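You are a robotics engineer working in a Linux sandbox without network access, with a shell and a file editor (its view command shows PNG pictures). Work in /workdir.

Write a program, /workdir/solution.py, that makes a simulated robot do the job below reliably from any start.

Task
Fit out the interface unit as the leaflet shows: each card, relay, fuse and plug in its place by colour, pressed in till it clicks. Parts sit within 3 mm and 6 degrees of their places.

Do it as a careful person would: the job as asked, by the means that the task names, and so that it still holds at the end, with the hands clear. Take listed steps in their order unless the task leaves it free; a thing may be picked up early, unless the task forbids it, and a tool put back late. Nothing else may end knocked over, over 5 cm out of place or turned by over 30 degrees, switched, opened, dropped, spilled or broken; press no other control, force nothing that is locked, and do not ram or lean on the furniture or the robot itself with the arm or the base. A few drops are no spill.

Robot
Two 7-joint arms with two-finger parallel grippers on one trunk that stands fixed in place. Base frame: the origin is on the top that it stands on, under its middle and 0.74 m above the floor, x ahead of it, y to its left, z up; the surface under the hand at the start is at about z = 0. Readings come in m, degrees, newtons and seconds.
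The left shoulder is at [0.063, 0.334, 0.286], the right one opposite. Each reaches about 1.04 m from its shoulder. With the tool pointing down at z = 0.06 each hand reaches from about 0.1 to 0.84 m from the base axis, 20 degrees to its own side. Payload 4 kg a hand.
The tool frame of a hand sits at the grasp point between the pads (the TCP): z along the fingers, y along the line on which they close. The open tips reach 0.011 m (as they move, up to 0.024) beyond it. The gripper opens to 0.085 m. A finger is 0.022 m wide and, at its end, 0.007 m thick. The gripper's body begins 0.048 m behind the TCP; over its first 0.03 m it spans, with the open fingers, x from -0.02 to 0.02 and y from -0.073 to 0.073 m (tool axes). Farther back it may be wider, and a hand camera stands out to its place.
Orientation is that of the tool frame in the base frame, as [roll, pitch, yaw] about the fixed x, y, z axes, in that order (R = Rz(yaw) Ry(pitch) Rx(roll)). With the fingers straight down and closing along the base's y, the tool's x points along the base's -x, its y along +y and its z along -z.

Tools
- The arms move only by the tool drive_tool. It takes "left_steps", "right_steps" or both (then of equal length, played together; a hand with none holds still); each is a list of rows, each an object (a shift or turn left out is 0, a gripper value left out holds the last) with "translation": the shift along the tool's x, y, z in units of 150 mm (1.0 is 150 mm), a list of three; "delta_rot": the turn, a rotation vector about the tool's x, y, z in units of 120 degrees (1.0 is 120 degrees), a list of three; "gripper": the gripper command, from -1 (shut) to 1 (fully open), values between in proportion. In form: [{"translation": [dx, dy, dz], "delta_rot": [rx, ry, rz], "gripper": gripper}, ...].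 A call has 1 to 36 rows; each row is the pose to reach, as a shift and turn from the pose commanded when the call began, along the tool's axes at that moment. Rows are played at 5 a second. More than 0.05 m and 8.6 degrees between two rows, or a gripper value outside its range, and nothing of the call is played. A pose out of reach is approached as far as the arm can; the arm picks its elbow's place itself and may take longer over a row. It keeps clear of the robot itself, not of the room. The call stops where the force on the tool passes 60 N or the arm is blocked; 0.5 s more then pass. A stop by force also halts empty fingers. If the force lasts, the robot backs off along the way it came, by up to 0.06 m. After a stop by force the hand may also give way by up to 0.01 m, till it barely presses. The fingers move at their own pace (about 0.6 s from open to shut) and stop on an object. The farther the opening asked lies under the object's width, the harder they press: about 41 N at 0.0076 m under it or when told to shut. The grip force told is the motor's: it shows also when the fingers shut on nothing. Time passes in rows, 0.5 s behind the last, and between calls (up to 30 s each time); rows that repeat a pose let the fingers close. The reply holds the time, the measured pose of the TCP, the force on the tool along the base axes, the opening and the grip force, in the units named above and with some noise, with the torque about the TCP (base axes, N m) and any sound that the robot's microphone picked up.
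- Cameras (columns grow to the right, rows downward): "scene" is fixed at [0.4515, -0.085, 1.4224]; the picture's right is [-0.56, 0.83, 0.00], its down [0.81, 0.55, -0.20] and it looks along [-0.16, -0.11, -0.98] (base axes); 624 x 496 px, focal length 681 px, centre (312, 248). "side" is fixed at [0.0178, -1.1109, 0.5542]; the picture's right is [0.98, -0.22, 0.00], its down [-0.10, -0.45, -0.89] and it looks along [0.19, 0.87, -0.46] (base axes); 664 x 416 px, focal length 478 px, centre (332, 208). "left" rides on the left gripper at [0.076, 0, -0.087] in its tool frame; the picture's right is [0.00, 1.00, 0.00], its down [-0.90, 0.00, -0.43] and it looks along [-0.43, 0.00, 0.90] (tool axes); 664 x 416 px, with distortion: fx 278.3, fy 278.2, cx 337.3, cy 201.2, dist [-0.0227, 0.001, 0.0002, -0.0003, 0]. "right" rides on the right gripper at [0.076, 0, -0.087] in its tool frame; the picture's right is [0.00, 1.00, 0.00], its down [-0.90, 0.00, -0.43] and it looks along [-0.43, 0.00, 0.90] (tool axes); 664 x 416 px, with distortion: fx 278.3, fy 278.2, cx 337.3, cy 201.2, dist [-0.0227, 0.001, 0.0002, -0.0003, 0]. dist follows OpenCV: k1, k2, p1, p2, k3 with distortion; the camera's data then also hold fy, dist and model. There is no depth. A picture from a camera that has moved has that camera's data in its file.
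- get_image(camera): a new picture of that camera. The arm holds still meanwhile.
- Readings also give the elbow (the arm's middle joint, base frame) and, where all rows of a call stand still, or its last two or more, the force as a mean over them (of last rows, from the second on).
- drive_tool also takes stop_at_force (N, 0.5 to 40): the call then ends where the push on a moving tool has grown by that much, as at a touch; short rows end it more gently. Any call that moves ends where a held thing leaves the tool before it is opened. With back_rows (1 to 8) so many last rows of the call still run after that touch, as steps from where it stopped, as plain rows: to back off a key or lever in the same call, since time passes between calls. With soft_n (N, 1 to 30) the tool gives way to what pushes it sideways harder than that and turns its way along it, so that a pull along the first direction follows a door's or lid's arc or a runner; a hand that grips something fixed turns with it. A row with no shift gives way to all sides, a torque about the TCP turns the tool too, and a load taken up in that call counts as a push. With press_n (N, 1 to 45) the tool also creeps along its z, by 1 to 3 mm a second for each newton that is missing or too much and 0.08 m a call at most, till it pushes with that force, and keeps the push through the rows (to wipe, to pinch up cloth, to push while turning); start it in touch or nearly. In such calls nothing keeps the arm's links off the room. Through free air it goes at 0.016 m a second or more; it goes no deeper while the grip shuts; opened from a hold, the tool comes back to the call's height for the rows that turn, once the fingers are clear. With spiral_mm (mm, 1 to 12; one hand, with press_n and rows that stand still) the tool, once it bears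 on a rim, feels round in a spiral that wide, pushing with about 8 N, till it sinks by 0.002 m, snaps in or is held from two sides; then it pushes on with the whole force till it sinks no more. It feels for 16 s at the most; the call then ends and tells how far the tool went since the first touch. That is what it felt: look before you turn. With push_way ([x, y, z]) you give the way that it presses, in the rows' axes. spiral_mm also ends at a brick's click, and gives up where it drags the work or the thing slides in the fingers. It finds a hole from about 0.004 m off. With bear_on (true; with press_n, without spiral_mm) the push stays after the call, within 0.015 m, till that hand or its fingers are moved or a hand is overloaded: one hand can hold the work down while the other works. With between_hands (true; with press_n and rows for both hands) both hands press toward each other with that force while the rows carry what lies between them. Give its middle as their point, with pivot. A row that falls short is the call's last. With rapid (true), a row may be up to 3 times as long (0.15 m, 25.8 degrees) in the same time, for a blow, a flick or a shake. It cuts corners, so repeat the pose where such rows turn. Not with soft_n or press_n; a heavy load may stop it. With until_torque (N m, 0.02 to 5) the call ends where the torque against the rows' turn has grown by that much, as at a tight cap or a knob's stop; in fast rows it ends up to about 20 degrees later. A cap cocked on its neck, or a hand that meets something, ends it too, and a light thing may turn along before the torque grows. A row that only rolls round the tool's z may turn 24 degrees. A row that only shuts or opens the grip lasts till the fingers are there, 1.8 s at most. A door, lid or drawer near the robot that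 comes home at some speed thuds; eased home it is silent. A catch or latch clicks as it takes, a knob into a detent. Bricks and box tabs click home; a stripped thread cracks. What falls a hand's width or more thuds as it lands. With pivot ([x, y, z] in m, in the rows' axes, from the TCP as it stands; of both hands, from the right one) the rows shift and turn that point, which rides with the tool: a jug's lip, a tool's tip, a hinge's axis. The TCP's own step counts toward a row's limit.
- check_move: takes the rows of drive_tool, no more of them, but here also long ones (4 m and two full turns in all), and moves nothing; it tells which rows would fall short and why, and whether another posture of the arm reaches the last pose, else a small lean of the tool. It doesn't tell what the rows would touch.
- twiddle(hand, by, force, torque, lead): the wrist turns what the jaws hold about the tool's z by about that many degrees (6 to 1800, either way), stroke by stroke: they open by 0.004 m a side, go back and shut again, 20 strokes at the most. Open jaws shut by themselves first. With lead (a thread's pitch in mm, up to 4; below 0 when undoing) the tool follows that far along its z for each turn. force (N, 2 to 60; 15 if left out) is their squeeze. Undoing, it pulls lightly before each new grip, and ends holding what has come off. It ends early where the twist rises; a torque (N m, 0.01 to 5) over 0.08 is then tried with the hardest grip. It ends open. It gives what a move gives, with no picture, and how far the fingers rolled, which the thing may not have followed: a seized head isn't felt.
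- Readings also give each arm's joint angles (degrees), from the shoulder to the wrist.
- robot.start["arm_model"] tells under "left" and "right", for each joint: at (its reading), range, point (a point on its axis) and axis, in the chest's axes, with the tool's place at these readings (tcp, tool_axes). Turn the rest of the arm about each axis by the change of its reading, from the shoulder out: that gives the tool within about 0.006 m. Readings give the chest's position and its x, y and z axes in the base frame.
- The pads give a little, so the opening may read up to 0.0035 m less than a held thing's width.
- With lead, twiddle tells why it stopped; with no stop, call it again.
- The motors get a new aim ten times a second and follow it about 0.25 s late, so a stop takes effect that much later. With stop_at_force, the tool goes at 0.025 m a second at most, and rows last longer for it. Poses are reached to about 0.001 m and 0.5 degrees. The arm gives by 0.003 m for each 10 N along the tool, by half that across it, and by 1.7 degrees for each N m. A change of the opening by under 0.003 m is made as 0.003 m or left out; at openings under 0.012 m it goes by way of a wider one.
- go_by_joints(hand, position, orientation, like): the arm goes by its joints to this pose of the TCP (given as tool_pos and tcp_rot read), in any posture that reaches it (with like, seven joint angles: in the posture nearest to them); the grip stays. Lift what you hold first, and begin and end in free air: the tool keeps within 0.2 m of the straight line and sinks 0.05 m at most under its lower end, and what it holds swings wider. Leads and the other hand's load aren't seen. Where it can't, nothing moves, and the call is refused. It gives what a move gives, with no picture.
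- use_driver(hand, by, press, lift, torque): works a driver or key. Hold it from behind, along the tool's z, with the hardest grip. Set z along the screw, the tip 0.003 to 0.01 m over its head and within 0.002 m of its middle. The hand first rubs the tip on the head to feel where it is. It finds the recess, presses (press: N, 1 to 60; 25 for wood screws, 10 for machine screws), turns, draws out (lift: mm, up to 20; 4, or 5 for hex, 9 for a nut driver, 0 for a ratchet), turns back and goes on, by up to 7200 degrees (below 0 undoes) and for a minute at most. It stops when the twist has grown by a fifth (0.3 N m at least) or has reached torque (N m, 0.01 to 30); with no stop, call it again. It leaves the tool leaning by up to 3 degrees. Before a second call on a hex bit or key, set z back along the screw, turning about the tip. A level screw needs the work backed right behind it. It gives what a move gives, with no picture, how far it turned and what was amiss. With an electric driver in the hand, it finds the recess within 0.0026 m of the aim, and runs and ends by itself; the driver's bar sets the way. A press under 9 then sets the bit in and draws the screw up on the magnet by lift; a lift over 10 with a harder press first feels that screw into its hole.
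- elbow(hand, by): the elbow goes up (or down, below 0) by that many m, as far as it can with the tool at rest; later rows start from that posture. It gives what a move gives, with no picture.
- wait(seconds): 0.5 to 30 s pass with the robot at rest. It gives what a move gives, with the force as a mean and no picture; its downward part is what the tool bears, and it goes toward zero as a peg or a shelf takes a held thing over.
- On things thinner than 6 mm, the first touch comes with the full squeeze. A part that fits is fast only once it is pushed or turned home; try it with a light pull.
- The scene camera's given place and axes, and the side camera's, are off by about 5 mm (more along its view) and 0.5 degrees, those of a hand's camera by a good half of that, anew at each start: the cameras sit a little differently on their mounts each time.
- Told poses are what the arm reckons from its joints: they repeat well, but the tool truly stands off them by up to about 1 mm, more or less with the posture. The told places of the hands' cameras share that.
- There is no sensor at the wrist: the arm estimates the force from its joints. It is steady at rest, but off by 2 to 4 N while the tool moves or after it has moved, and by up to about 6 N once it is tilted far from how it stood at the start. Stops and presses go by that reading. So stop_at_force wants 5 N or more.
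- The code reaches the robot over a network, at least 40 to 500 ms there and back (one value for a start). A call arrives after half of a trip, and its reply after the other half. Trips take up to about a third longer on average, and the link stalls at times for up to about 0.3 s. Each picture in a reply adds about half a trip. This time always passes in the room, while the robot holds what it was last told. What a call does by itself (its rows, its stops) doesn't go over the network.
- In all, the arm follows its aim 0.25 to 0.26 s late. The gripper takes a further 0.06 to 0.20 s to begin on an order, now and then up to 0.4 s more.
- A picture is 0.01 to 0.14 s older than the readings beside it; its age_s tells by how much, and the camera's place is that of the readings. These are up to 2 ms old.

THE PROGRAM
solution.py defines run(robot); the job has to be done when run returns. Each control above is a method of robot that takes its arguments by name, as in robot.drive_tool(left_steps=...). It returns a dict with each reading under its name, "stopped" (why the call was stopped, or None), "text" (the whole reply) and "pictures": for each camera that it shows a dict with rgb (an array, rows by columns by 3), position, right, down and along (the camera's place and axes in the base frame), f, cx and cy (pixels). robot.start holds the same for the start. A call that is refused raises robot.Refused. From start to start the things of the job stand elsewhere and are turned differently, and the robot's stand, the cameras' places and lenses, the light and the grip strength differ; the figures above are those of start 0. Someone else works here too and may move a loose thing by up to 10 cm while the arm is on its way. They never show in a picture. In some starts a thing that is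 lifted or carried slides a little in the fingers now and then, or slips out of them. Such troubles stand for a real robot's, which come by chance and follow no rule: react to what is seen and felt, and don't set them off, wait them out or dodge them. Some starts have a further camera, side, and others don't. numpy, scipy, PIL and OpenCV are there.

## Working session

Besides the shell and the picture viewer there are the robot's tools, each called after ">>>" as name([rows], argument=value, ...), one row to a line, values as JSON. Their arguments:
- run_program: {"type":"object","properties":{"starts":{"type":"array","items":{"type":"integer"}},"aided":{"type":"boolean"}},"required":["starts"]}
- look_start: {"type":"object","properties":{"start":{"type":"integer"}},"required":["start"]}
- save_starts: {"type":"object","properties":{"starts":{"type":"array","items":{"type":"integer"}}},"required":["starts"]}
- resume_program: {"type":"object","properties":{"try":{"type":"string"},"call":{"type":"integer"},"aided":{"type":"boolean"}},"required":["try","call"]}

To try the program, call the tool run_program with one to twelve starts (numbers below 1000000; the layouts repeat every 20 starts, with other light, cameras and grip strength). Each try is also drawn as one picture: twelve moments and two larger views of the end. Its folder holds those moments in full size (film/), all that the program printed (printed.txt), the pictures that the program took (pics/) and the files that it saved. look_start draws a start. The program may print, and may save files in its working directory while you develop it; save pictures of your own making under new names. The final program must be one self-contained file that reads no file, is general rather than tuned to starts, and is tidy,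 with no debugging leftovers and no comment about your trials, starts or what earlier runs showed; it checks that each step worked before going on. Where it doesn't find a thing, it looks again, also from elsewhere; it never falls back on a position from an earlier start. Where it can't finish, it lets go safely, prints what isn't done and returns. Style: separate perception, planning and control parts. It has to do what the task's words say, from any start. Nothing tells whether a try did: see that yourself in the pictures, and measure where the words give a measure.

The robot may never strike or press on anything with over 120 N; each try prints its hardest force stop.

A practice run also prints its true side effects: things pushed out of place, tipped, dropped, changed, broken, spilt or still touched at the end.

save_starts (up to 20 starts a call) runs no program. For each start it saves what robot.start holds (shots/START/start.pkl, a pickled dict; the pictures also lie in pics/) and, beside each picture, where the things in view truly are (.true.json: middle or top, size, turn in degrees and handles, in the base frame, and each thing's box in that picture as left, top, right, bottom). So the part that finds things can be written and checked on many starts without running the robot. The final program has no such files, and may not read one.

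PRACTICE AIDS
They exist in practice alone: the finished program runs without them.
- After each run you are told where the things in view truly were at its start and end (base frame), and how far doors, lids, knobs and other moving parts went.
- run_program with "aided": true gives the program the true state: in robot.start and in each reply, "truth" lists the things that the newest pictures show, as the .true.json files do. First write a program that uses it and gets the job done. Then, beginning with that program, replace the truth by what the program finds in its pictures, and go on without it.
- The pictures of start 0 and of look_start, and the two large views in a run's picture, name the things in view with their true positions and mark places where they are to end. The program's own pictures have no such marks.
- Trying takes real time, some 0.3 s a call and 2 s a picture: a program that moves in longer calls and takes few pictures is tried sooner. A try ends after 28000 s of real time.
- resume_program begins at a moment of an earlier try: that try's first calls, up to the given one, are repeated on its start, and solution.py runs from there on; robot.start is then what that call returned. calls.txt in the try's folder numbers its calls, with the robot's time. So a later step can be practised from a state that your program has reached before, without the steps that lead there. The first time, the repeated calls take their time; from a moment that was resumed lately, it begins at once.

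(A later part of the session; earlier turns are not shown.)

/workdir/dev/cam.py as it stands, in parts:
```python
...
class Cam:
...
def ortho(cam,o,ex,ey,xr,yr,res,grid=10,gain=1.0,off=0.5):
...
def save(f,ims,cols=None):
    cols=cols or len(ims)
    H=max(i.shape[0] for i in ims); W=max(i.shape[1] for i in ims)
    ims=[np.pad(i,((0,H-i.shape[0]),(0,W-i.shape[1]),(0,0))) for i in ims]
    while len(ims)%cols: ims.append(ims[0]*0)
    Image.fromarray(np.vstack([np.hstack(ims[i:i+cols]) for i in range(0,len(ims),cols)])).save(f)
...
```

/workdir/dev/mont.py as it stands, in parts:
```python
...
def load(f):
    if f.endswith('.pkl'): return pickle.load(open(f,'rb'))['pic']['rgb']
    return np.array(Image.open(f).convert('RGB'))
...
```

```bash
cd /workdir; cat dev/src/30_kin.py; cat dev/lib0.py; cat dev/cam.py; cat dev/mont.py
```

```text
# ======================================================================================================================
# Planning: arm postures and routes
# ======================================================================================================================

ELBOW_SWINGS = np.array([0, -15, 15, -30, 30, -45, 45, -60, 60])
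PARKED = np.array([0.0, -5, 0, 45, 0, 45, 0])


def zyz_angles(rotations, flip):
    """Angles of turns about z, y and z that make up the rotations; flip (1 or -1) is the sign of the middle one."""
    first = np.arctan2(flip * rotations[..., 1, 2], flip * rotations[..., 0, 2])
    middle = flip * np.arccos(np.clip(rotations[..., 2, 2], -1, 1))
    last = np.arctan2(flip * rotations[..., 2, 1], -flip * rotations[..., 2, 0])
    return np.degrees(np.stack([first, middle, last], axis=-1))


class Kinematics:
    """One arm: three joints at the shoulder, one at the elbow and three at the wrist."""

    def __init__(self, model, chest):
        self.limits = np.array(model["range"], float)
        self.axes, self.points = np.zeros((7, 3)), np.zeros((7, 3))
        moved = np.eye(4)
        for i, reading in enumerate(model["at"]):
            back = inverse(moved) @ chest
            self.axes[i] = unit(back[:3, :3] @ model["axis"][i])
            self.points[i] = apply(back, 1000 * np.array(model["point"][i]))
            moved = moved @ self.joint_motion(i, np.array([reading]))[0]
        tool_axes = Rotation.from_matrix(np.array(model["tool_axes"]).T).as_matrix()
        self.home = inverse(moved) @ chest @ pose_of(tool_axes, 1000 * np.array(model["tcp"]))
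        self.signs = np.sign(self.axes.sum(1))
        heights = np.r_[self.points[[1, 3, 5], 2], self.home[2, 3]]
        self.shoulder = np.r_[self.points[0, :2], heights[0]]
        self.upper, self.fore, self.hand = np.diff(heights)
        self.links = joined(box(0, 0, (0, length), radius).at(shift(*self.points[joint]))
                            for joint, length, radius in ((1, self.upper, 62), (3, self.fore, 58)))

    def joint_motion(self, joint, angles):
        rotations = Rotation.from_rotvec(np.outer(angles, self.axes[joint]), degrees=True).as_matrix()
        return pose_of(rotations, self.points[joint] - rotations @ self.points[joint])

    def forward(self, postures):
        """The tool's poses and the poses of the two long links, for rows of joint angles."""
        postures = np.atleast_2d(postures)
        chain = list(itertools.accumulate((self.joint_motion(i, postures[:, i]) for i in range(7)), np.matmul))
        return chain[6] @ self.home, np.stack([chain[2], chain[4]], axis=1) @ self.links.poses

    def tool(self, posture):
        return self.forward(posture)[0][0]

    def postures(self, tools):
        """Joint angles (tools x options x 7) for the elbow swings and both wrist bends, and how strained each is."""
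        span = tools[:, None, :3, 3] - self.hand * tools[:, None, :3, 2] - self.shoulder
        distance, ahead = np.linalg.norm(span, axis=-1, keepdims=True), unit(span)
        along = np.clip((distance ** 2 + self.upper ** 2 - self.fore ** 2) / (2 * distance), -self.upper, self.upper)
        aside = unit(np.cross(UP, ahead))
        swing = np.radians(ELBOW_SWINGS)[:, None]
        outward = np.cross(ahead, aside) * np.cos(swing) + aside * np.sin(swing)
        upper = (ahead * along + outward * np.sqrt(self.upper ** 2 - along ** 2)) / self.upper
        hinge = np.cross(outward, ahead)
        bend = np.degrees(np.arccos(np.clip((upper * unit(span - self.upper * upper)).sum(-1), -1, 1)))
        frames = np.stack([np.cross(hinge, upper), hinge, upper], axis=-1)
        forward, backward = zyz_angles(frames, 1), zyz_angles(frames, -1)
        shoulder = np.where(np.abs(forward[..., 2:]) <= 90, forward, backward)
        forearm = frames @ turn("y", bend)[..., :3, :3]
        wrist = np.swapaxes(forearm, -1, -2) @ tools[:, None, :3, :3] @ self.home[:3, :3].T
        angles = np.concatenate([np.concatenate([shoulder, bend[..., None], zyz_angles(wrist, flip)], axis=-1)
                                 for flip in (1, -1)], axis=1) * self.signs
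        room = np.minimum(angles - self.limits[:, 0], self.limits[:, 1] - angles) - (10, 4, 10, 2, 10, 4, 8)
        room[..., 3] = np.minimum(room[..., 3], angles[..., 3] - 22)
        strain = (np.exp(-np.maximum(room, 0) / 6).sum(-1) + np.tile(np.abs(ELBOW_SWINGS), 2) / 90
                  + np.abs(angles[..., 4]) / 180)
        return angles, np.where(room.min(-1) > 0, strain, np.inf)

    def best_postures(self, tools, rise, obstacles):
        """For each pose the easiest posture at the top of a straight rise from it, and its cost (inf if none)."""
        low, strain = self.postures(tools)
        high, strain_high = self.postures(raised(tools, rise))
        costs = np.maximum(strain, strain_high)
        costs[np.abs(high - low)[..., 3:].max(-1) > 70] = np.inf
        open_ones = np.nonzero(np.isfinite(costs))
        gaps = obstacles.gaps(self.forward(low[open_ones])[1], self.links, 50) if len(open_ones[0]) else 0
        costs[open_ones] += np.where(gaps > 10, (50 - gaps) / 40, np.inf)
        best, rows = costs.argmin(1), np.arange(len(tools))
        return high[rows, best], costs[rows, best]

    def nudged(self, posture, offset):
        """A posture near the given one whose tool is shifted by the offset, leaning where it has to."""
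        goal = shift(*offset) @ self.tool(posture)
        weights = np.array([1, 1, 1, 0.7, 0.7, 0.7])
        for _ in range(8):
            tools = self.forward(posture + np.r_[np.zeros((1, 7)), np.eye(7)])[0]
            errors = np.array([twist_of(inverse(goal) @ tool) for tool in tools]) * weights
            slopes = errors[1:] - errors[0]
            step = np.linalg.solve(slopes @ slopes.T + 0.3 * np.eye(7), -slopes @ errors[0])
            posture = np.clip(posture + np.clip(step, -15, 15), self.limits[:, 0] + 4, self.limits[:, 1] - 4)
        return posture

    def bulk(self, posture, opening):
        tools, links = self.forward(posture)
        return Solids(links[0], self.links.half, self.links.radius) + hand_bulk(opening).at(tools[0])


def plan_route(kinematics, start, goal, load, obstacles, link_obstacles, barred=()):
    """Postures between which the joints can move evenly while the arm and its load keep clear; None if none is found."""

    def gaps(postures):
        tools, links = kinematics.forward(postures)
        return np.minimum(obstacles.gaps(tools[:, None] @ load.poses, load, 25),
                          link_obstacles.gaps(links, kinematics.links, 25))

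    end_gaps = gaps([start, goal])
    end_points = kinematics.forward([start, goal])[0][:, :3, 3]

    def is_clear(a, b):
        if any(np.abs(np.r_[a, b] - leg).max() < 2 for leg in barred):
            return False
        postures = np.linspace(a, b, int(np.abs(a - b).max() / 2) + 3)
        away = np.linalg.norm(kinematics.forward(postures)[0][:, None, :3, 3] - end_points, axis=-1)
        return (gaps(postures) >= np.minimum(18, (end_gaps - 1.5 + 0.15 * away).min(1))).all()

    nodes = [start, goal]
    for offsets in ([], [(0, 0, 50), (0, 0, 110), (0, 0, 200)],
                    [(x, y, z) for x, y in ((90, 0), (-70, 0), (30, 90), (30, -90)) for z in (90, 220)] + [(0, 0, 350)]):
        nodes += [kinematics.nudged(posture, offset) for offset in offsets
                  for posture in (start, goal, (start + goal) / 2)]
        queue, reached = [(0.0, 0.0, (0,))], set()
        while queue:
            _, length, path = heapq.heappop(queue)
            last = path[-1]
            if last in reached or (len(path) > 1 and not is_clear(nodes[path[-2]], nodes[last])):
                continue
            if last == 1:
                return [nodes[i] for i in path[1:]]
            reached.add(last)
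            for i in set(range(len(nodes))) - reached:
                total = length + np.linalg.norm(nodes[i] - nodes[last]) + 10
                heapq.heappush(queue, (total + np.linalg.norm(nodes[i] - goal), total, path + (i,)))
    return None


import numpy as np, time, pickle, os
from scipy.spatial.transform import Rotation as Rot

def rot_of(rpy): return Rot.from_euler('xyz', rpy, degrees=True).as_matrix()
def Rz(d): return Rot.from_euler('z', d, degrees=True).as_matrix()
def Ry(d): return Rot.from_euler('y', d, degrees=True).as_matrix()
def Rx(d): return Rot.from_euler('x', d, degrees=True).as_matrix()
DOWN = np.diag([-1., 1., -1.])
CAM_P = np.array([0.076, 0, -0.087])
CAM_A = np.array([-0.43, 0, 0.903])

class Arm:
    def __init__(s, robot, hand):
        s.robot, s.hand = robot, hand
        s.take(robot.start)
    def take(s, r):
        s.r = r
        s.p = np.array(r[s.hand + '_tool_pos']); s.R = rot_of(r[s.hand + '_tcp_rot'])
        s.f = np.array(r[s.hand + '_wrist_force']); s.w = r[s.hand + '_grip_width']
        s.q = r[s.hand + '_joint angles']
    def rows(s, p, R, step=0.04, ang=7.5, grip=None):
        d = s.R.T @ (np.asarray(p) - s.p); rv = Rot.from_matrix(s.R.T @ R).as_rotvec(degrees=True)
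        n = int(max(1, np.ceil(np.linalg.norm(d) / step), np.ceil(np.linalg.norm(rv) / ang)))
        out = []
        for i in range(1, n + 1):
            row = {'translation': list(d * i / n / 0.15), 'delta_rot': list(rv * i / n / 120)}
            if grip is not None: row['gripper'] = grip
            out.append(row)
        return out
    def move(s, p, R=None, step=0.04, ang=7.5, grip=None, hold=0, **kw):
        R = s.R if R is None else R
        while True:
            rows = s.rows(p, R, step, ang, grip)
            last = len(rows) + hold <= 36
            rows = (rows + [rows[-1]] * hold)[:36]
            r = s.robot.drive_tool(**{s.hand + '_steps': rows}, **kw); s.take(r)
            if last or r['stopped']: break
        print(s.hand, 'move', np.round(p, 4), 'err', np.round((s.p - p) * 1000, 1), 'rot', round(np.degrees(Rot.from_matrix(s.R.T @ R).magnitude()), 2), 'F', s.f, 'w', s.w, 'stop', r['stopped'], list(r['pictures']), 't', r['clock'])
        return r
    def grip(s, w):
        g = float(np.clip(w / 0.085 * 2 - 1, -1, 1))
        r = s.robot.drive_tool(**{s.hand + '_steps': [{'gripper': g}]}); s.take(r)
        print(s.hand, 'grip', w, '->', s.w, r[s.hand + '_grip_force'])
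        return r
    def look_at(s, target, dist, R, via=None):
        p = np.asarray(target) - R @ (CAM_A * dist + CAM_P)
        return s.move(p, R)
    def pic(s, name=None):
        r = s.robot.get_image(camera=s.hand)
        pic = r['pictures'][s.hand]
        if name: pickle.dump({'pic': pic, 'p': s.p, 'R': s.R, 'truth': r.get('truth'), 'w': s.w}, open(name + '.pkl', 'wb'))
        return pic
import numpy as np, cv2, pickle
from PIL import Image
class Cam:
    def __init__(s, pic):
        s.rgb=pic['rgb']; s.p=np.array(pic['position'],float)
        M=np.array([pic['right'],pic['down'],pic['along']],float).T
        u,_,v=np.linalg.svd(M); s.R=u@v
        s.fx=pic['f']; s.fy=pic.get('fy',pic['f']); s.cx=pic['cx']; s.cy=pic['cy']; s.d=np.array(pic.get('dist',[0]*5),float)
    def proj(s,P):
        c=(np.asarray(P,float)-s.p)@s.R
        x=c[...,0]/c[...,2]; y=c[...,1]/c[...,2]; r2=x*x+y*y
        k1,k2,p1,p2,k3=s.d; g=1+r2*(k1+r2*(k2+r2*k3))
        return np.stack([s.fx*(x*g+2*p1*x*y+p2*(r2+2*x*x))+s.cx, s.fy*(y*g+p1*(r2+2*y*y)+2*p2*x*y)+s.cy],-1)
    def ray(s,uv):
        uv=np.asarray(uv,float).reshape(-1,1,2)
        n=cv2.undistortPoints(uv,np.array([[s.fx,0,s.cx],[0,s.fy,s.cy],[0,0,1]]),s.d).reshape(-1,2)
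        return np.c_[n,np.ones(len(n))]@s.R.T
    def onz(s,uv,z):
        d=s.ray(uv); return s.p+d*((z-s.p[2])/d[:,2])[:,None]
def ortho(cam,o,ex,ey,xr,yr,res,grid=10,gain=1.0,off=0.5):
    xs=np.arange(xr[0],xr[1],res); ys=np.arange(yr[0],yr[1],res)
    X,Y=np.meshgrid(xs,ys)
    P=np.asarray(o)+X[...,None]*np.asarray(ex)/1000+Y[...,None]*np.asarray(ey)/1000
    uv=(cam.proj(P)-off).astype(np.float32)
    im=cv2.remap(cam.rgb,uv[...,0],uv[...,1],cv2.INTER_CUBIC)
    im=(255*(im/255.)**(1/gain)).astype(np.uint8)
    if grid:
        ov=im.copy()
        for x in np.arange(np.ceil(xr[0]/grid)*grid,xr[1],grid):
            c=int(round((x-xr[0])/res)); cv2.line(ov,(c,0),(c,im.shape[0]),(0,255,255),1)
        for y in np.arange(np.ceil(yr[0]/grid)*grid,yr[1],grid):
            c=int(round((y-yr[0])/res)); cv2.line(ov,(0,c),(im.shape[1],c),(0,255,255),1)
        im=cv2.addWeighted(im,0.75,ov,0.25,0)
        k=max(1,int(np.ceil(32*res/grid)))
        for x in np.arange(np.ceil(xr[0]/grid/k)*grid*k,xr[1],grid*k):
            cv2.putText(im,'%g'%x,(int(round((x-xr[0])/res))-8,10),0,0.38,(255,255,0),1)
        for y in np.arange(np.ceil(yr[0]/grid/k)*grid*k,yr[1],grid*k):
            cv2.putText(im,'%g'%y,(0,int(round((y-yr[0])/res))+4),0,0.38,(255,255,0),1)
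    return im
def L(f): return pickle.load(open(f,'rb'))
def save(f,ims,cols=None):
    cols=cols or len(ims)
    H=max(i.shape[0] for i in ims); W=max(i.shape[1] for i in ims)
    ims=[np.pad(i,((0,H-i.shape[0]),(0,W-i.shape[1]),(0,0))) for i in ims]
    while len(ims)%cols: ims.append(ims[0]*0)
    Image.fromarray(np.vstack([np.hstack(ims[i:i+cols]) for i in range(0,len(ims),cols)])).save(f)
def calcam(d,he):
    from scipy.spatial.transform import Rotation as Rot
    c=Cam(d['pic']); c.p=c.p+d['R']@np.array(he[:3])/1000; c.R=Rot.from_rotvec(d['R']@np.radians(he[3:])).as_matrix()@c.R; return c
HE2R=[4.44,3.76,0.81,-0.12,0.36,0.22]
import sys, pickle, numpy as np, cv2
from PIL import Image
def load(f):
    if f.endswith('.pkl'): return pickle.load(open(f,'rb'))['pic']['rgb']
    return np.array(Image.open(f).convert('RGB'))
# usage: mont.py out cols scale crop(x0,y0,x1,y1|-) rot files...
out, cols, sc, crop, rot = sys.argv[1], int(sys.argv[2]), float(sys.argv[3]), sys.argv[4], int(sys.argv[5])
ims=[]
for f in sys.argv[6:]:
    im=load(f)
    if crop!='-':
        x0,y0,x1,y1=map(int,crop.split(',')); im=im[y0:y1,x0:x1]
    if rot: im=im[::-1,::-1]
    im=cv2.resize(np.ascontiguousarray(im),None,fx=sc,fy=sc,interpolation=cv2.INTER_CUBIC if sc>1 else cv2.INTER_AREA)
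    cv2.putText(im,f.split('/')[-1][:-4],(4,14),0,0.5,(255,255,0),1)
    ims.append(im)
H=max(i.shape[0] for i in ims); W=max(i.shape[1] for i in ims)
ims=[np.pad(i,((0,H-i.shape[0]),(0,W-i.shape[1]),(0,0))) for i in ims]
while len(ims)%cols: ims.append(ims[0]*0)
Image.fromarray(np.vstack([np.hstack(ims[i:i+cols]) for i in range(0,len(ims),cols)])).save(out)
```

```bash
cd /workdir; cat dev/fit0.py; python3 -c "
import pickle,json
s=pickle.load(open('shots/0/start.pkl','rb'))
print(s.keys())
for k,v in s['pictures'].items(): print(k,{a:b for a,b in v.items() if a!='rgb'})
print(json.dumps(s['arm_model']['left']))
print(s['text'])
"; ls shots/0/pics; python3 -c "
import json
t=json.load(open('/workdir/shots/0/pics/000_scene.true.json'))
for x in (t if isinstance(t,list) else t['things']): print(x)
"
```

```text
from cam import *
from scipy.optimize import least_squares
from scipy.spatial.transform import Rotation as Rot
import copy
def rv(v): return Rot.from_rotvec(v).as_matrix()
def box(x0,x1,y0,y1,z0,z1): return np.array([[x0,y0,z0],[x1,y1,z1]],float)
def cbox(cx,cy,sx,sy,z0,z1): return box(cx-sx/2,cx+sx/2,cy-sy/2,cy+sy/2,z0,z1)
EI=[(a,a|b) for a in range(8) for b in (1,2,4) if not a&b]
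def box_edges(b):
    c=np.array([[b[i&1,0],b[(i>>1)&1,1],b[(i>>2)&1,2]] for i in range(8)])
    return [(c[i],c[j]) for i,j in EI]
def rect(cx,cy,sx,sy,z):
    c=[np.array([cx+a*sx/2,cy+b*sy/2,z]) for a,b in ((-1,-1),(1,-1),(1,1),(-1,1))]
    return [(c[i],c[(i+1)%4]) for i in range(4)]
def circ(cx,cy,r,z,n=8):
    a=np.arange(n+1)*2*np.pi/n; r=r/np.cos(np.pi/n)
    c=np.c_[cx+r*np.cos(a),cy+r*np.sin(a),np.full(n+1,z)]
    return [(c[i],c[i+1]) for i in range(n)]
def blocked(eye,P,boxes,shrink=0.15):
    if len(boxes)==0: return np.zeros(len(P),bool)
    B=np.array(boxes); lo=B[:,0]+shrink; hi=B[:,1]-shrink
    d=(P-eye)[:,None,:]; d=np.where(abs(d)<1e-9,1e-9,d)
    t0=(lo-eye)/d; t1=(hi-eye)/d
    a=np.minimum(t0,t1).max(-1); b=np.maximum(t0,t1).min(-1)
    return ((a<b)&(a<1)&(b>0)).any(1)
def finger_boxes(w):
    w=w*500; tip=19 if w<25 else 8
    out=[]
    for s in (-1,1):
        for b in (box(-14,14,w-3,w+17,tip-42,tip+4),box(-22,22,w-12,80,-110,tip-36)):
            b=b.copy(); b[:,1]=np.sort(b[:,1]*s); out.append(b)
    return out
def measure(img,uv,nrm,rng,minG=4):
    s=np.arange(-rng-1,rng+1.01,0.5); tan=np.c_[-nrm[:,1],nrm[:,0]]
    prof=0
    for t in (-1,0,1):
        q=(uv[:,None]+nrm[:,None]*s[None,:,None]+tan[:,None]*t-0.5).astype(np.float32)
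        prof=prof+cv2.remap(img,q[...,0],q[...,1],cv2.INTER_CUBIC)/3
    g=np.linalg.norm(prof[:,2:]-prof[:,:-2],axis=-1)/np.sqrt(3); s=s[1:-1]
    pk=(g[:,1:-1]>=g[:,:-2])&(g[:,1:-1]>g[:,2:])
    sc=pk*np.sqrt(g[:,1:-1])*np.exp(-0.5*(s[1:-1]/(0.6*rng))**2)*(g[:,1:-1]>minG)
    i=sc.argmax(1)+1; k=np.arange(len(g))
    a,b,c=g[k,i-1],g[k,i],g[k,i+1]
    off=s[i]+0.5*0.5*(a-c)/np.minimum(a-2*b+c,-1e-6)
    return off,b*(sc.max(1)>0)
class Fit:
    """model(par)->list of (R,t(mm),edges,boxes) ; views: dict with pic,p,R,w"""
    def __init__(s,views,model,par,sig,viewsig=(0.3,0.05)):
        s.views,s.model,s.par=views,model,dict(par); s.sig=dict(sig)
        for i,v in enumerate(views):
            v['cam']=Cam(v['pic']); v['img']=v['pic']['rgb'].astype(np.float32)
            for j,a in enumerate('xyzabc'):
                k=f"he{v.get('hand','')}{a}"; s.par.setdefault(k,0); s.sig.setdefault(k,4 if j<3 else 0.5)
                k=f'v{i}{a}'; s.par.setdefault(k,0); s.sig.setdefault(k,viewsig[j//3])
        s.p0=dict(s.par)
    def cam(s,i,par):
        v=s.views[i]; c=copy.copy(v['cam'])
        h=np.array([par[f"he{v.get('hand','')}{a}"]+par[f'v{i}{a}'] for a in 'xyzabc'])
        c.p=c.p*1000+v['R']@h[:3]; c.R=rv(v['R']@np.radians(h[3:]))@c.R
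        return c
    def edges(s,par,i=None):
        return np.concatenate([np.array(e)@R.T+t for R,t,e,b in s.model(par,s.views[i])])
    def samples(s,i,step=4):
        c=s.cam(i,s.par); v=s.views[i]; objs=s.model(s.par,v); E=s.edges(s.par,i)
        front=((E-c.p)@c.R[:,2]>20).all(1)
        ln=np.linalg.norm(c.proj(E[:,0])-c.proj(E[:,1]),axis=1)
        n=np.where(front,np.clip((ln-2)/step,1,40),0).astype(int)
        idx=np.repeat(np.arange(len(E)),n); t=np.concatenate([(np.arange(k)+0.75)/(k+0.5) for k in n if k])
        P=E[idx,0]+(E[idx,1]-E[idx,0])*t[:,None]
        ok=~blocked((c.p-v['p']*1000)@v['R'],(P-v['p']*1000)@v['R'],v.get('fingers',finger_boxes)(v['w']))
        for R,tt,e,b in objs: ok&=~blocked((c.p-tt)@R,(P-tt)@R,b)
        uv=c.proj(P); d=c.proj(P+(E[idx,1]-E[idx,0])*0.01)-uv; d/=np.linalg.norm(d,axis=1)[:,None]+1e-12
        ok&=(uv>8).all(1)&(uv<np.array(v['img'].shape[1::-1])-8).all(1)
        return idx[ok],t[ok],uv[ok],np.c_[-d[ok,1],d[ok,0]]
    def step(s,rng,free=None,quiet=False):
        obs=[]
        for i,v in enumerate(s.views):
            idx,t,uv,n=s.samples(i); off,g=measure(v['img'],uv,n,rng); k=g>0
            obs.append((idx[k],t[k],uv[k]+n[k]*off[k,None],n[k],np.minimum(g[k]/15,1)))
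        keys=[k for k in s.sig if free is None or free(k)]
        def res(x):
            par=dict(s.par); par.update(zip(keys,x)); out=[]
            for i,(idx,t,uv,n,w) in enumerate(obs):
                E=s.edges(par,i); P=E[idx,0]+(E[idx,1]-E[idx,0])*t[:,None]
                out.append(((s.cam(i,par).proj(P)-uv)*n).sum(1))
            return np.concatenate(out)
        x=np.array([s.par[k] for k in keys],float); r0=res(x); W0=np.concatenate([o[4] for o in obs])
        J=np.array([(res(x+0.01*np.eye(len(x))[j])-r0)/0.01 for j in range(len(x))]).T
        pr=np.array([1/s.sig[k]**2 for k in keys]); x0=np.array([s.p0[k] for k in keys]); dx=0*x
        for it in range(15):
            r=r0+J@dx; W=W0/(1+(r/(0.2*rng))**2)**2
            H=J.T@(J*W[:,None])+np.diag(pr); dx=np.linalg.solve(H,-J.T@(W*r0)-pr*(x-x0))
        s.par.update(zip(keys,x+dx)); s.sd=dict(zip(keys,np.sqrt(np.diag(np.linalg.inv(H)))))
        if not quiet: print('rng',rng,'n',len(r),'med',np.median(abs(r)).round(3))
    def show(s,f=lambda k:k[0]!='v'): print('  '.join(f"{k}={v:.2f}" for k,v in s.par.items() if f(k)))
    def draw(s,i,sc=3,crop=None):
        im=cv2.resize(s.views[i]['pic']['rgb'],None,fx=sc,fy=sc,interpolation=cv2.INTER_CUBIC)
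        im=(255*(im/255.)**0.75).astype(np.uint8)
        idx,t,uv,n=s.samples(i,2.5)
        for p in uv: cv2.circle(im,(int((p[0]*sc-0.5)*16),int((p[1]*sc-0.5)*16)),10,(255,0,0),-1,cv2.LINE_AA,4)
        if crop is None:
            lo=np.maximum(uv.min(0)-12,0)*sc; hi=(uv.max(0)+12)*sc; crop=(lo[0],lo[1],hi[0],hi[1])
        return im[int(crop[1]):int(crop[3]),int(crop[0]):int(crop[2])]
def Rz(d): return Rot.from_euler('z',d,degrees=True).as_matrix()
dict_keys(['stopped', 'text', 'clock', 'left_tool_pos', 'left_tcp_rot', 'left_wrist_force', 'left_moment', 'left_grip_width', 'left_grip_force', 'left_joint angles', 'left_elbow', 'right_tool_pos', 'right_tcp_rot', 'right_wrist_force', 'right_moment', 'right_grip_width', 'right_grip_force', 'right_joint angles', 'right_elbow', 'chest position', 'chest axes', 'pictures', 'arm_model'])
scene {'position': array([ 0.4515, -0.085 ,  1.4224]), 'right': array([-0.556 ,  0.8312,  0.    ]), 'down': array([ 0.815 ,  0.5452, -0.1963]), 'along': array([-0.1632, -0.1092, -0.9805]), 'f': 681.4, 'cx': 312.0, 'cy': 248.0, 'age_s': 0.112}
right {'position': array([ 0.3117, -0.5848,  0.4645]), 'right': array([ 1.5e-03,  1.0e+00, -5.0e-04]), 'down': array([ 0.9029, -0.001 ,  0.4299]), 'along': array([ 0.4299, -0.0011, -0.9029]), 'f': 278.3, 'cx': 337.3, 'cy': 201.2, 'fy': 278.2, 'dist': array([-0.0227,  0.001 ,  0.0002, -0.0003,  0.    ]), 'model': 'radial', 'age_s': 0.015}
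left {'position': array([ 0.3829, -0.0214,  0.4707]), 'right': array([-4.e-04,  1.e+00,  9.e-04]), 'down': array([ 9.030e-01, -1.000e-04,  4.298e-01]), 'along': array([ 0.4298,  0.001 , -0.903 ]), 'f': 278.3, 'cx': 337.3, 'cy': 201.2, 'fy': 278.2, 'dist': array([-0.0227,  0.001 ,  0.0002, -0.0003,  0.    ]), 'model': 'radial', 'age_s': 0.016}
side {'position': array([ 0.0178, -1.1109,  0.5542]), 'right': array([ 0.976 , -0.2176,  0.    ]), 'down': array([-0.1007, -0.4517, -0.8864]), 'along': array([ 0.1928,  0.8652, -0.4628]), 'f': 477.9, 'cx': 332.0, 'cy': 208.0, 'age_s': 0.106}
{"at": [36.14, 32.43, -11.48, 48.67, 6.25, 99.45, 135.13], "range": [[-175.0, 175.0], [-126.0, 126.0], [-175.0, 175.0], [2.0, 145.0], [-175.0, 175.0], [-117.0, 117.0], [-175.0, 175.0]], "point": [[0.06, 0.33, -0.1283], [0.0632, 0.3343, 0.0], [0.158, 0.273, 0.1776], [0.2446, 0.202, 0.3559], [0.3858, 0.0526, 0.3905], [0.4598, -0.0213, 0.4078], [0.4596, -0.0212, 0.2403]], "axis": [[0.0, 0.0, -1.0], [0.5898, 0.8076, 0.0], [0.433, -0.3162, 0.8441], [0.7137, 0.6923, -0.1067], [0.6994, -0.6959, 0.1629], [0.7052, 0.709, 0.0007], [-0.0004, 0.0014, -1.0]], "slides": [false, false, false, false, false, false, false], "tcp": [0.4595, -0.021, 0.0983], "tool_axes": [[-1.0, -0.0005, 0.0004], [-0.0005, 1.0, 0.0014], [-0.0004, 0.0014, -1.0]]}
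clock: 0.0
left_tool_pos: [0.4593, -0.0209, 0.3838]
left_tcp_rot: [179.9, 0.0, -180.0]
left_wrist_force: [0.0, 0.0, 0.0]
left_moment: [0.0, 0.0, 0.0]
left_grip_width: 0.0853
left_grip_force: 0.0
left_joint angles: [36.1, 32.4, -11.5, 48.7, 6.3, 99.4, 135.1]
left_elbow: [0.2449, 0.202, 0.6419]
right_tool_pos: [0.388, -0.5838, 0.3777]
right_tcp_rot: [180.0, 0.0, 179.9]
right_wrist_force: [0.0, 0.0, 0.0]
right_moment: [0.0, 0.0, 0.0]
right_grip_width: 0.0853
right_grip_force: 0.1
right_joint angles: [-15.2, 14.5, 31.0, 78.3, -7.4, 89.2, -134.6]
right_elbow: [0.1629, -0.364, 0.6919]
chest position: [-0.0001, -0.0, 0.2859]
chest axes: [[1.0, 0.0, 0.0], [0.0, 1.0, 0.0], [0.0, 0.0, 1.0]]
000_left.json
000_left.png
000_left.true.json
000_right.json
000_right.png
000_right.true.json
000_scene.json
000_scene.png
000_scene.true.json
000_side.json
000_side.png
000_side.true.json
{'name': 'red plug-in card', 'centre': [0.176, -0.005, 0.067], 'size': [0.024, 0.12, 0.121], 'yaw': -100.0, 'tilt': 2, 'foot_top_z': [0.006, 0.127], 'box': [393, 262, 443, 313]}
{'name': 'white plug-in card', 'centre': [0.163, -0.084, 0.067], 'size': [0.024, 0.12, 0.121], 'yaw': -100.0, 'tilt': 2, 'foot_top_z': [0.006, 0.127], 'box': [363, 234, 413, 285]}
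{'name': 'yellow plug-in card', 'centre': [0.19, 0.074, 0.067], 'size': [0.024, 0.12, 0.121], 'yaw': -100.0, 'tilt': 2, 'foot_top_z': [0.006, 0.127], 'box': [423, 289, 473, 342]}
{'name': 'green plug-in card', 'centre': [0.169, -0.044, 0.067], 'size': [0.024, 0.12, 0.121], 'yaw': -100.0, 'tilt': 2, 'foot_top_z': [0.006, 0.127], 'box': [378, 248, 427, 299]}
{'name': 'blue plug-in card', 'centre': [0.183, 0.034, 0.067], 'size': [0.024, 0.12, 0.121], 'yaw': -100.0, 'tilt': 2, 'foot_top_z': [0.006, 0.127], 'box': [408, 275, 458, 327]}
{'name': 'orange relay', 'centre': [0.363, -0.489, 0.03], 'size': [0.021, 0.028, 0.044], 'yaw': -86.0, 'tilt': 0, 'foot_top_z': [0.008, 0.052], 'box': [161, 228, 179, 247]}
{'name': 'purple relay', 'centre': [0.357, -0.397, 0.03], 'size': [0.021, 0.028, 0.044], 'yaw': -86.0, 'tilt': 0, 'foot_top_z': [0.008, 0.052], 'box': [199, 250, 216, 269]}
{'name': 'purple relay', 'centre': [0.36, -0.443, 0.03], 'size': [0.021, 0.028, 0.044], 'yaw': -86.0, 'tilt': 0, 'foot_top_z': [0.008, 0.052], 'box': [180, 239, 198, 258]}
{'name': 'orange relay', 'centre': [0.391, -0.653, 0.011], 'size': [0.021, 0.028, 0.044], 'yaw': 77.0, 'tilt': 90, 'foot_top_z': [0.0, 0.021], 'box': [93, 198, 116, 221]}
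{'name': 'pink fuse', 'centre': [0.146, -0.535, 0.005], 'size': [0.011, 0.03, 0.032], 'yaw': 64.0, 'tilt': 87, 'foot_top_z': [-0.002, 0.011], 'box': [205, 139, 223, 158]}
{'name': 'teal fuse', 'centre': [0.296, -0.448, 0.022], 'size': [0.011, 0.03, 0.032], 'yaw': -86.0, 'tilt': 0, 'foot_top_z': [0.006, 0.038], 'box': [199, 215, 211, 231]}
{'name': 'green terminal plug', 'centre': [0.203, -0.379, 0.008], 'size': [0.015, 0.027, 0.029], 'yaw': 142.0, 'tilt': 90, 'foot_top_z': [0.0, 0.015], 'box': [250, 201, 266, 216]}
{'name': 'green terminal plug', 'centre': [0.202, -0.488, 0.008], 'size': [0.015, 0.027, 0.029], 'yaw': 117.0, 'tilt': 90, 'foot_top_z': [0.0, 0.015], 'box': [209, 173, 224, 187]}
{'name': 'relay holder', 'centre': [0.33, -0.468, 0.008], 'size': [0.19, 0.12, 0.016], 'yaw': -86.0, 'tilt': 0, 'foot_top_z': [0.0, 0.016], 'box': [136, 187, 242, 279]}
{'name': 'leaflet', 'centre': [0.595, -0.299, 0.133], 'size': [0.42, 0.193, 0.265], 'yaw': -87.0, 'tilt': 0, 'foot_top_z': [0.0, 0.265], 'box': [32, 290, 293, 479]}
```

View /workdir/start0/pics/000_scene.png

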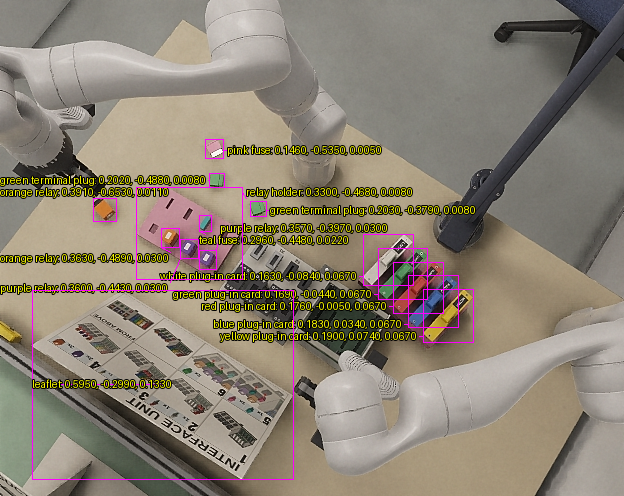

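```bash
cd /workdir; cat > dev/truth.py <<'EOF'
import json,glob
def truth(s):
    out={}
    for f in sorted(glob.glob(f'/workdir/shots/{s%20}/pics/*.true.json')):
        t=json.load(open(f))
        for x in (t if isinstance(t,list) else t['things']):
            out[(x['name'],tuple(x['centre']))]=x
    return list(out.values())
if __name__=='__main__':
    import pickle
    for s in range(20):
        T=truth(s); st=pickle.load(open(f'/workdir/shots/{s}/start.pkl','rb'))
        print(s,'L',st['left_tool_pos'][:2],'R',st['right_tool_pos'][:2],'scene',st['pictures']['scene']['position'],'side' in st['pictures'], 'q',st['left_joint angles'][0],st['right_joint angles'][0])
        for n in ('red plug-in card','relay holder','leaflet'):
            for x in T:
                if x['name']==n: print('    ',n[:8],x['centre'][:2],x['yaw'],end='')
        print()
        print('     loose:',' '.join(f"{x['name'].split()[-1]}({x['centre'][0]:.2f},{x['centre'][1]:.2f})" for x in T if x['tilt']>45), ' n=',len(T))
EOF
python3 dev/truth.py
```

```text
0 L [0.4593, -0.0209] R [0.388, -0.5838] scene [ 0.4515 -0.085   1.4224] True q 36.1 -15.2
     red plug [0.176, -0.005] -100.0     relay ho [0.33, -0.468] -86.0     leaflet [0.595, -0.299] -87.0
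     loose: relay(0.39,-0.65) fuse(0.15,-0.54) plug(0.20,-0.38) plug(0.20,-0.49)  n= 15
1 L [0.446, 0.1124] R [0.3884, -0.2474] scene [-0.0636 -0.1177  1.1363] True q 1.5 -49.0
     red plug [0.227, 0.312] -115.0     relay ho [0.3, -0.29] -90.0     leaflet [0.554, -0.055] -106.0
     loose: relay(0.42,-0.34) relay(0.46,-0.44) fuse(0.19,-0.40) plug(0.18,-0.27)  n= 16
2 L [0.4429, 0.1223] R [0.4626, -0.2857] scene [-0.1457 -0.1333  1.0798] True q 6.4 -39.5
     red plug [0.258, 0.354] -96.0     relay ho [0.3, -0.276] -90.0     leaflet [0.569, -0.119] -90.0
     loose: relay(0.43,-0.26) fuse(0.20,-0.43) fuse(0.20,-0.24) plug(0.14,-0.25)  n= 16
3 L [0.4064, 0.6332] R [0.375, 0.0343] scene [0.0812 0.0984 1.1446] True q -30.4 50.1
     red plug [0.355, 0.546] -86.0     relay ho [0.3, -0.09] -90.0     leaflet [0.581, -0.003] -91.0
     loose: relay(0.40,-0.02) relay(0.34,-0.20) fuse(0.13,-0.20) fuse(0.13,-0.02) plug(0.18,0.10) plug(0.10,-0.10)  n= 16
4 L [0.1702, 0.6616] R [0.3757, 0.0132] scene [0.2483 0.3443 1.1606] True q -65.0 49.4
     red plug [0.214, 0.557] -59.0     relay ho [0.3, -0.09] -90.0     leaflet [0.573, 0.059] -93.0
     loose: relay(0.40,-0.09) relay(0.42,0.00) relay(0.24,-0.29) fuse(0.22,-0.16) plug(0.12,0.09)  n= 16
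5 L [0.4798, 0.4048] R [0.3732, -0.0497] scene [-0.1414  0.231   1.4564] True q 30.9 33.5
     red plug [0.431, 0.428] -87.0     relay ho [0.223, -0.177] -76.0     leaflet [0.574, -0.095] -89.0
     loose: relay(0.41,-0.21) relay(0.40,-0.11) relay(0.37,-0.32)  n= 16
6 L [0.4062, 0.3617] R [0.3764, 0.0013] scene [-0.0206  0.0269  1.1207] True q 109.8 48.5
     red plug [0.334, 0.45] -109.0     leaflet [0.543, 0.079] -95.0
     loose: relay(0.45,-0.21) relay(0.33,-0.07) relay(0.34,-0.27)  n= 15
7 L [0.4541, -0.0715] R [0.3592, -0.5142] scene [0.0402 0.1191 1.0607] True q 44.2 -5.1
     red plug [0.204, 0.124] -115.0     relay ho [0.269, -0.461] -120.0     leaflet [0.592, -0.322] -93.0
     loose: relay(0.42,-0.40) relay(0.44,-0.57) fuse(0.20,-0.62)  n= 15
8 L [0.5378, -0.0752] R [0.3761, -0.5014] scene [ 0.2915 -0.1557  1.1585] True q 41.4 -1.1
     red plug [0.206, 0.153] -117.0     relay ho [0.325, -0.485] -90.0     leaflet [0.536, -0.432] -82.0
     loose: relay(0.34,-0.65) fuse(0.22,-0.55) fuse(0.12,-0.38) plug(0.22,-0.43)  n= 15
9 L [0.4125, 0.2034] R [0.4476, -0.1046] scene [-0.0108 -0.1495  1.0719] True q 1.6 13.5
     red plug [0.34, 0.414] -67.0     relay ho [0.3, -0.19] -90.0     leaflet [0.58, -0.039] -92.0
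     loose: relay(0.43,-0.27) relay(0.41,-0.19) relay(0.38,-0.34) fuse(0.27,-0.33) plug(0.11,-0.01)  n= 16
10 L [0.4174, 0.3483] R [0.3694, -0.0723] scene [-0.128  -0.0277  1.1215] True q -60.1 29.5
     red plug [0.227, 0.461] -67.0     relay ho [0.3, -0.19] -90.0     leaflet [0.59, 0.043] -90.0
     loose: relay(0.44,-0.15) relay(0.45,-0.26) fuse(0.11,-0.25) fuse(0.11,-0.12) plug(0.10,-0.03)  n= 16
11 L [0.3631, 0.2824] R [0.3739, -0.0425] scene [-0.093  -0.0957  1.0905] True q 113.8 41.5
     red plug [0.291, 0.438] -95.0     relay ho [0.3, -0.19] -90.0     leaflet [0.606, -0.003] -93.0
     loose: relay(0.43,-0.13) relay(0.40,-0.19) relay(0.31,-0.35) fuse(0.10,-0.24) fuse(0.19,-0.23) plug(0.08,-0.10)  n= 16
12 L [0.4208, 0.1851] R [0.4337, -0.1521] scene [ 0.1137 -0.0162  1.1503] True q 0.2 -4.5
     red plug [0.261, 0.371] -96.0     relay ho [0.23, -0.189] -94.0     leaflet [0.582, -0.121] -90.0
     loose: relay(0.33,-0.29) relay(0.37,-0.16) relay(0.39,-0.26) fuse(0.17,-0.38)  n= 16
13 L [0.3999, 0.4387] R [0.3707, 0.064] scene [0.0055 0.2832 1.1578] True q 17.7 52.6
     red plug [0.234, 0.558] -73.0     relay ho [0.312, -0.1] -97.0     leaflet [0.547, -0.041] -102.0
     loose: relay(0.25,-0.28) fuse(0.07,-0.16) plug(0.15,-0.08)  n= 16
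14 L [0.4488, 0.3065] R [0.3741, -0.0346] scene [0.0146 0.2276 1.1414] True q -47.5 40.5
     red plug [0.342, 0.464] -107.0     relay ho [0.3, -0.19] -90.0     leaflet [0.608, 0.029] -88.0
     loose: relay(0.46,-0.12) relay(0.39,-0.19) fuse(0.28,-0.37) plug(0.11,0.00) plug(0.20,-0.10)  n= 16
15 L [0.4401, 0.1332] R [0.4033, -0.2204] scene [-0.0186  0.1061  1.1266] True q -0.4 -37.8
     red plug [0.31, 0.315] -123.0     relay ho [0.339, -0.267] -97.0     leaflet [0.537, -0.134] -94.0
     loose: relay(0.44,-0.42) fuse(0.23,-0.34) plug(0.14,-0.12)  n= 16
16 L [0.4559, -0.0596] R [0.4151, -0.5615] scene [ 0.2807 -0.0952  1.1362] True q 47.5 -12.4
     red plug [0.179, 0.103] -72.0     relay ho [0.3, -0.49] -90.0     leaflet [0.587, -0.299] -94.0
     loose: relay(0.41,-0.49) relay(0.41,-0.42) relay(0.49,-0.56) fuse(0.43,-0.60) fuse(0.09,-0.45)  n= 15
17 L [0.447, 0.1077] R [0.4667, -0.2786] scene [0.0324 0.0996 1.113 ] True q 13.5 -39.4
     red plug [0.225, 0.327] -114.0     relay ho [0.296, -0.247] -88.0     leaflet [0.571, -0.199] -85.0
     loose: relay(0.40,-0.30) fuse(0.28,-0.38) fuse(0.14,-0.31) plug(0.13,-0.21)  n= 16
18 L [0.3633, 0.2818] R [0.4445, -0.1166] scene [-0.0437 -0.2185  1.0904] True q 95.3 5.6
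     red plug [0.212, 0.429] -93.0     relay ho [0.3, -0.19] -90.0     leaflet [0.567, -0.131] -89.0
     loose: relay(0.39,-0.22) relay(0.42,-0.13) relay(0.36,-0.32) fuse(0.09,-0.23) plug(0.21,-0.08)  n= 16
19 L [0.361, 0.4519] R [0.3731, 0.0476] scene [-0.1277  0.3613  1.0943] True q -7.0 50.3
     red plug [0.206, 0.551] -58.0     relay ho [0.3, -0.09] -90.0     leaflet [0.571, 0.007] -81.0
     loose: relay(0.39,-0.11) relay(0.38,-0.05) relay(0.40,-0.18) fuse(0.15,-0.14) fuse(0.19,0.02) plug(0.10,0.01) plug(0.14,-0.05)  n= 16
```

```bash
cd /workdir; python3 - <<'EOF'
import pickle,sys,cv2,numpy as np
sys.path.insert(0,'dev')
from cam import *
ims=[]
for s in range(20):
    st=pickle.load(open(f'shots/{s}/start.pkl','rb'))
    c=Cam(st['pictures']['scene'])
    im=ortho(c,(0,0,0.01),(0,-1,0),(-1,0,0),(-800,800),(-750,100),4.0,grid=0)
    cv2.putText(im,str(s),(4,16),0,0.6,(255,255,0),2)
    ims.append(im)
save('view/orth20.png',ims,4)
EOF
```

```text
(no output)
```

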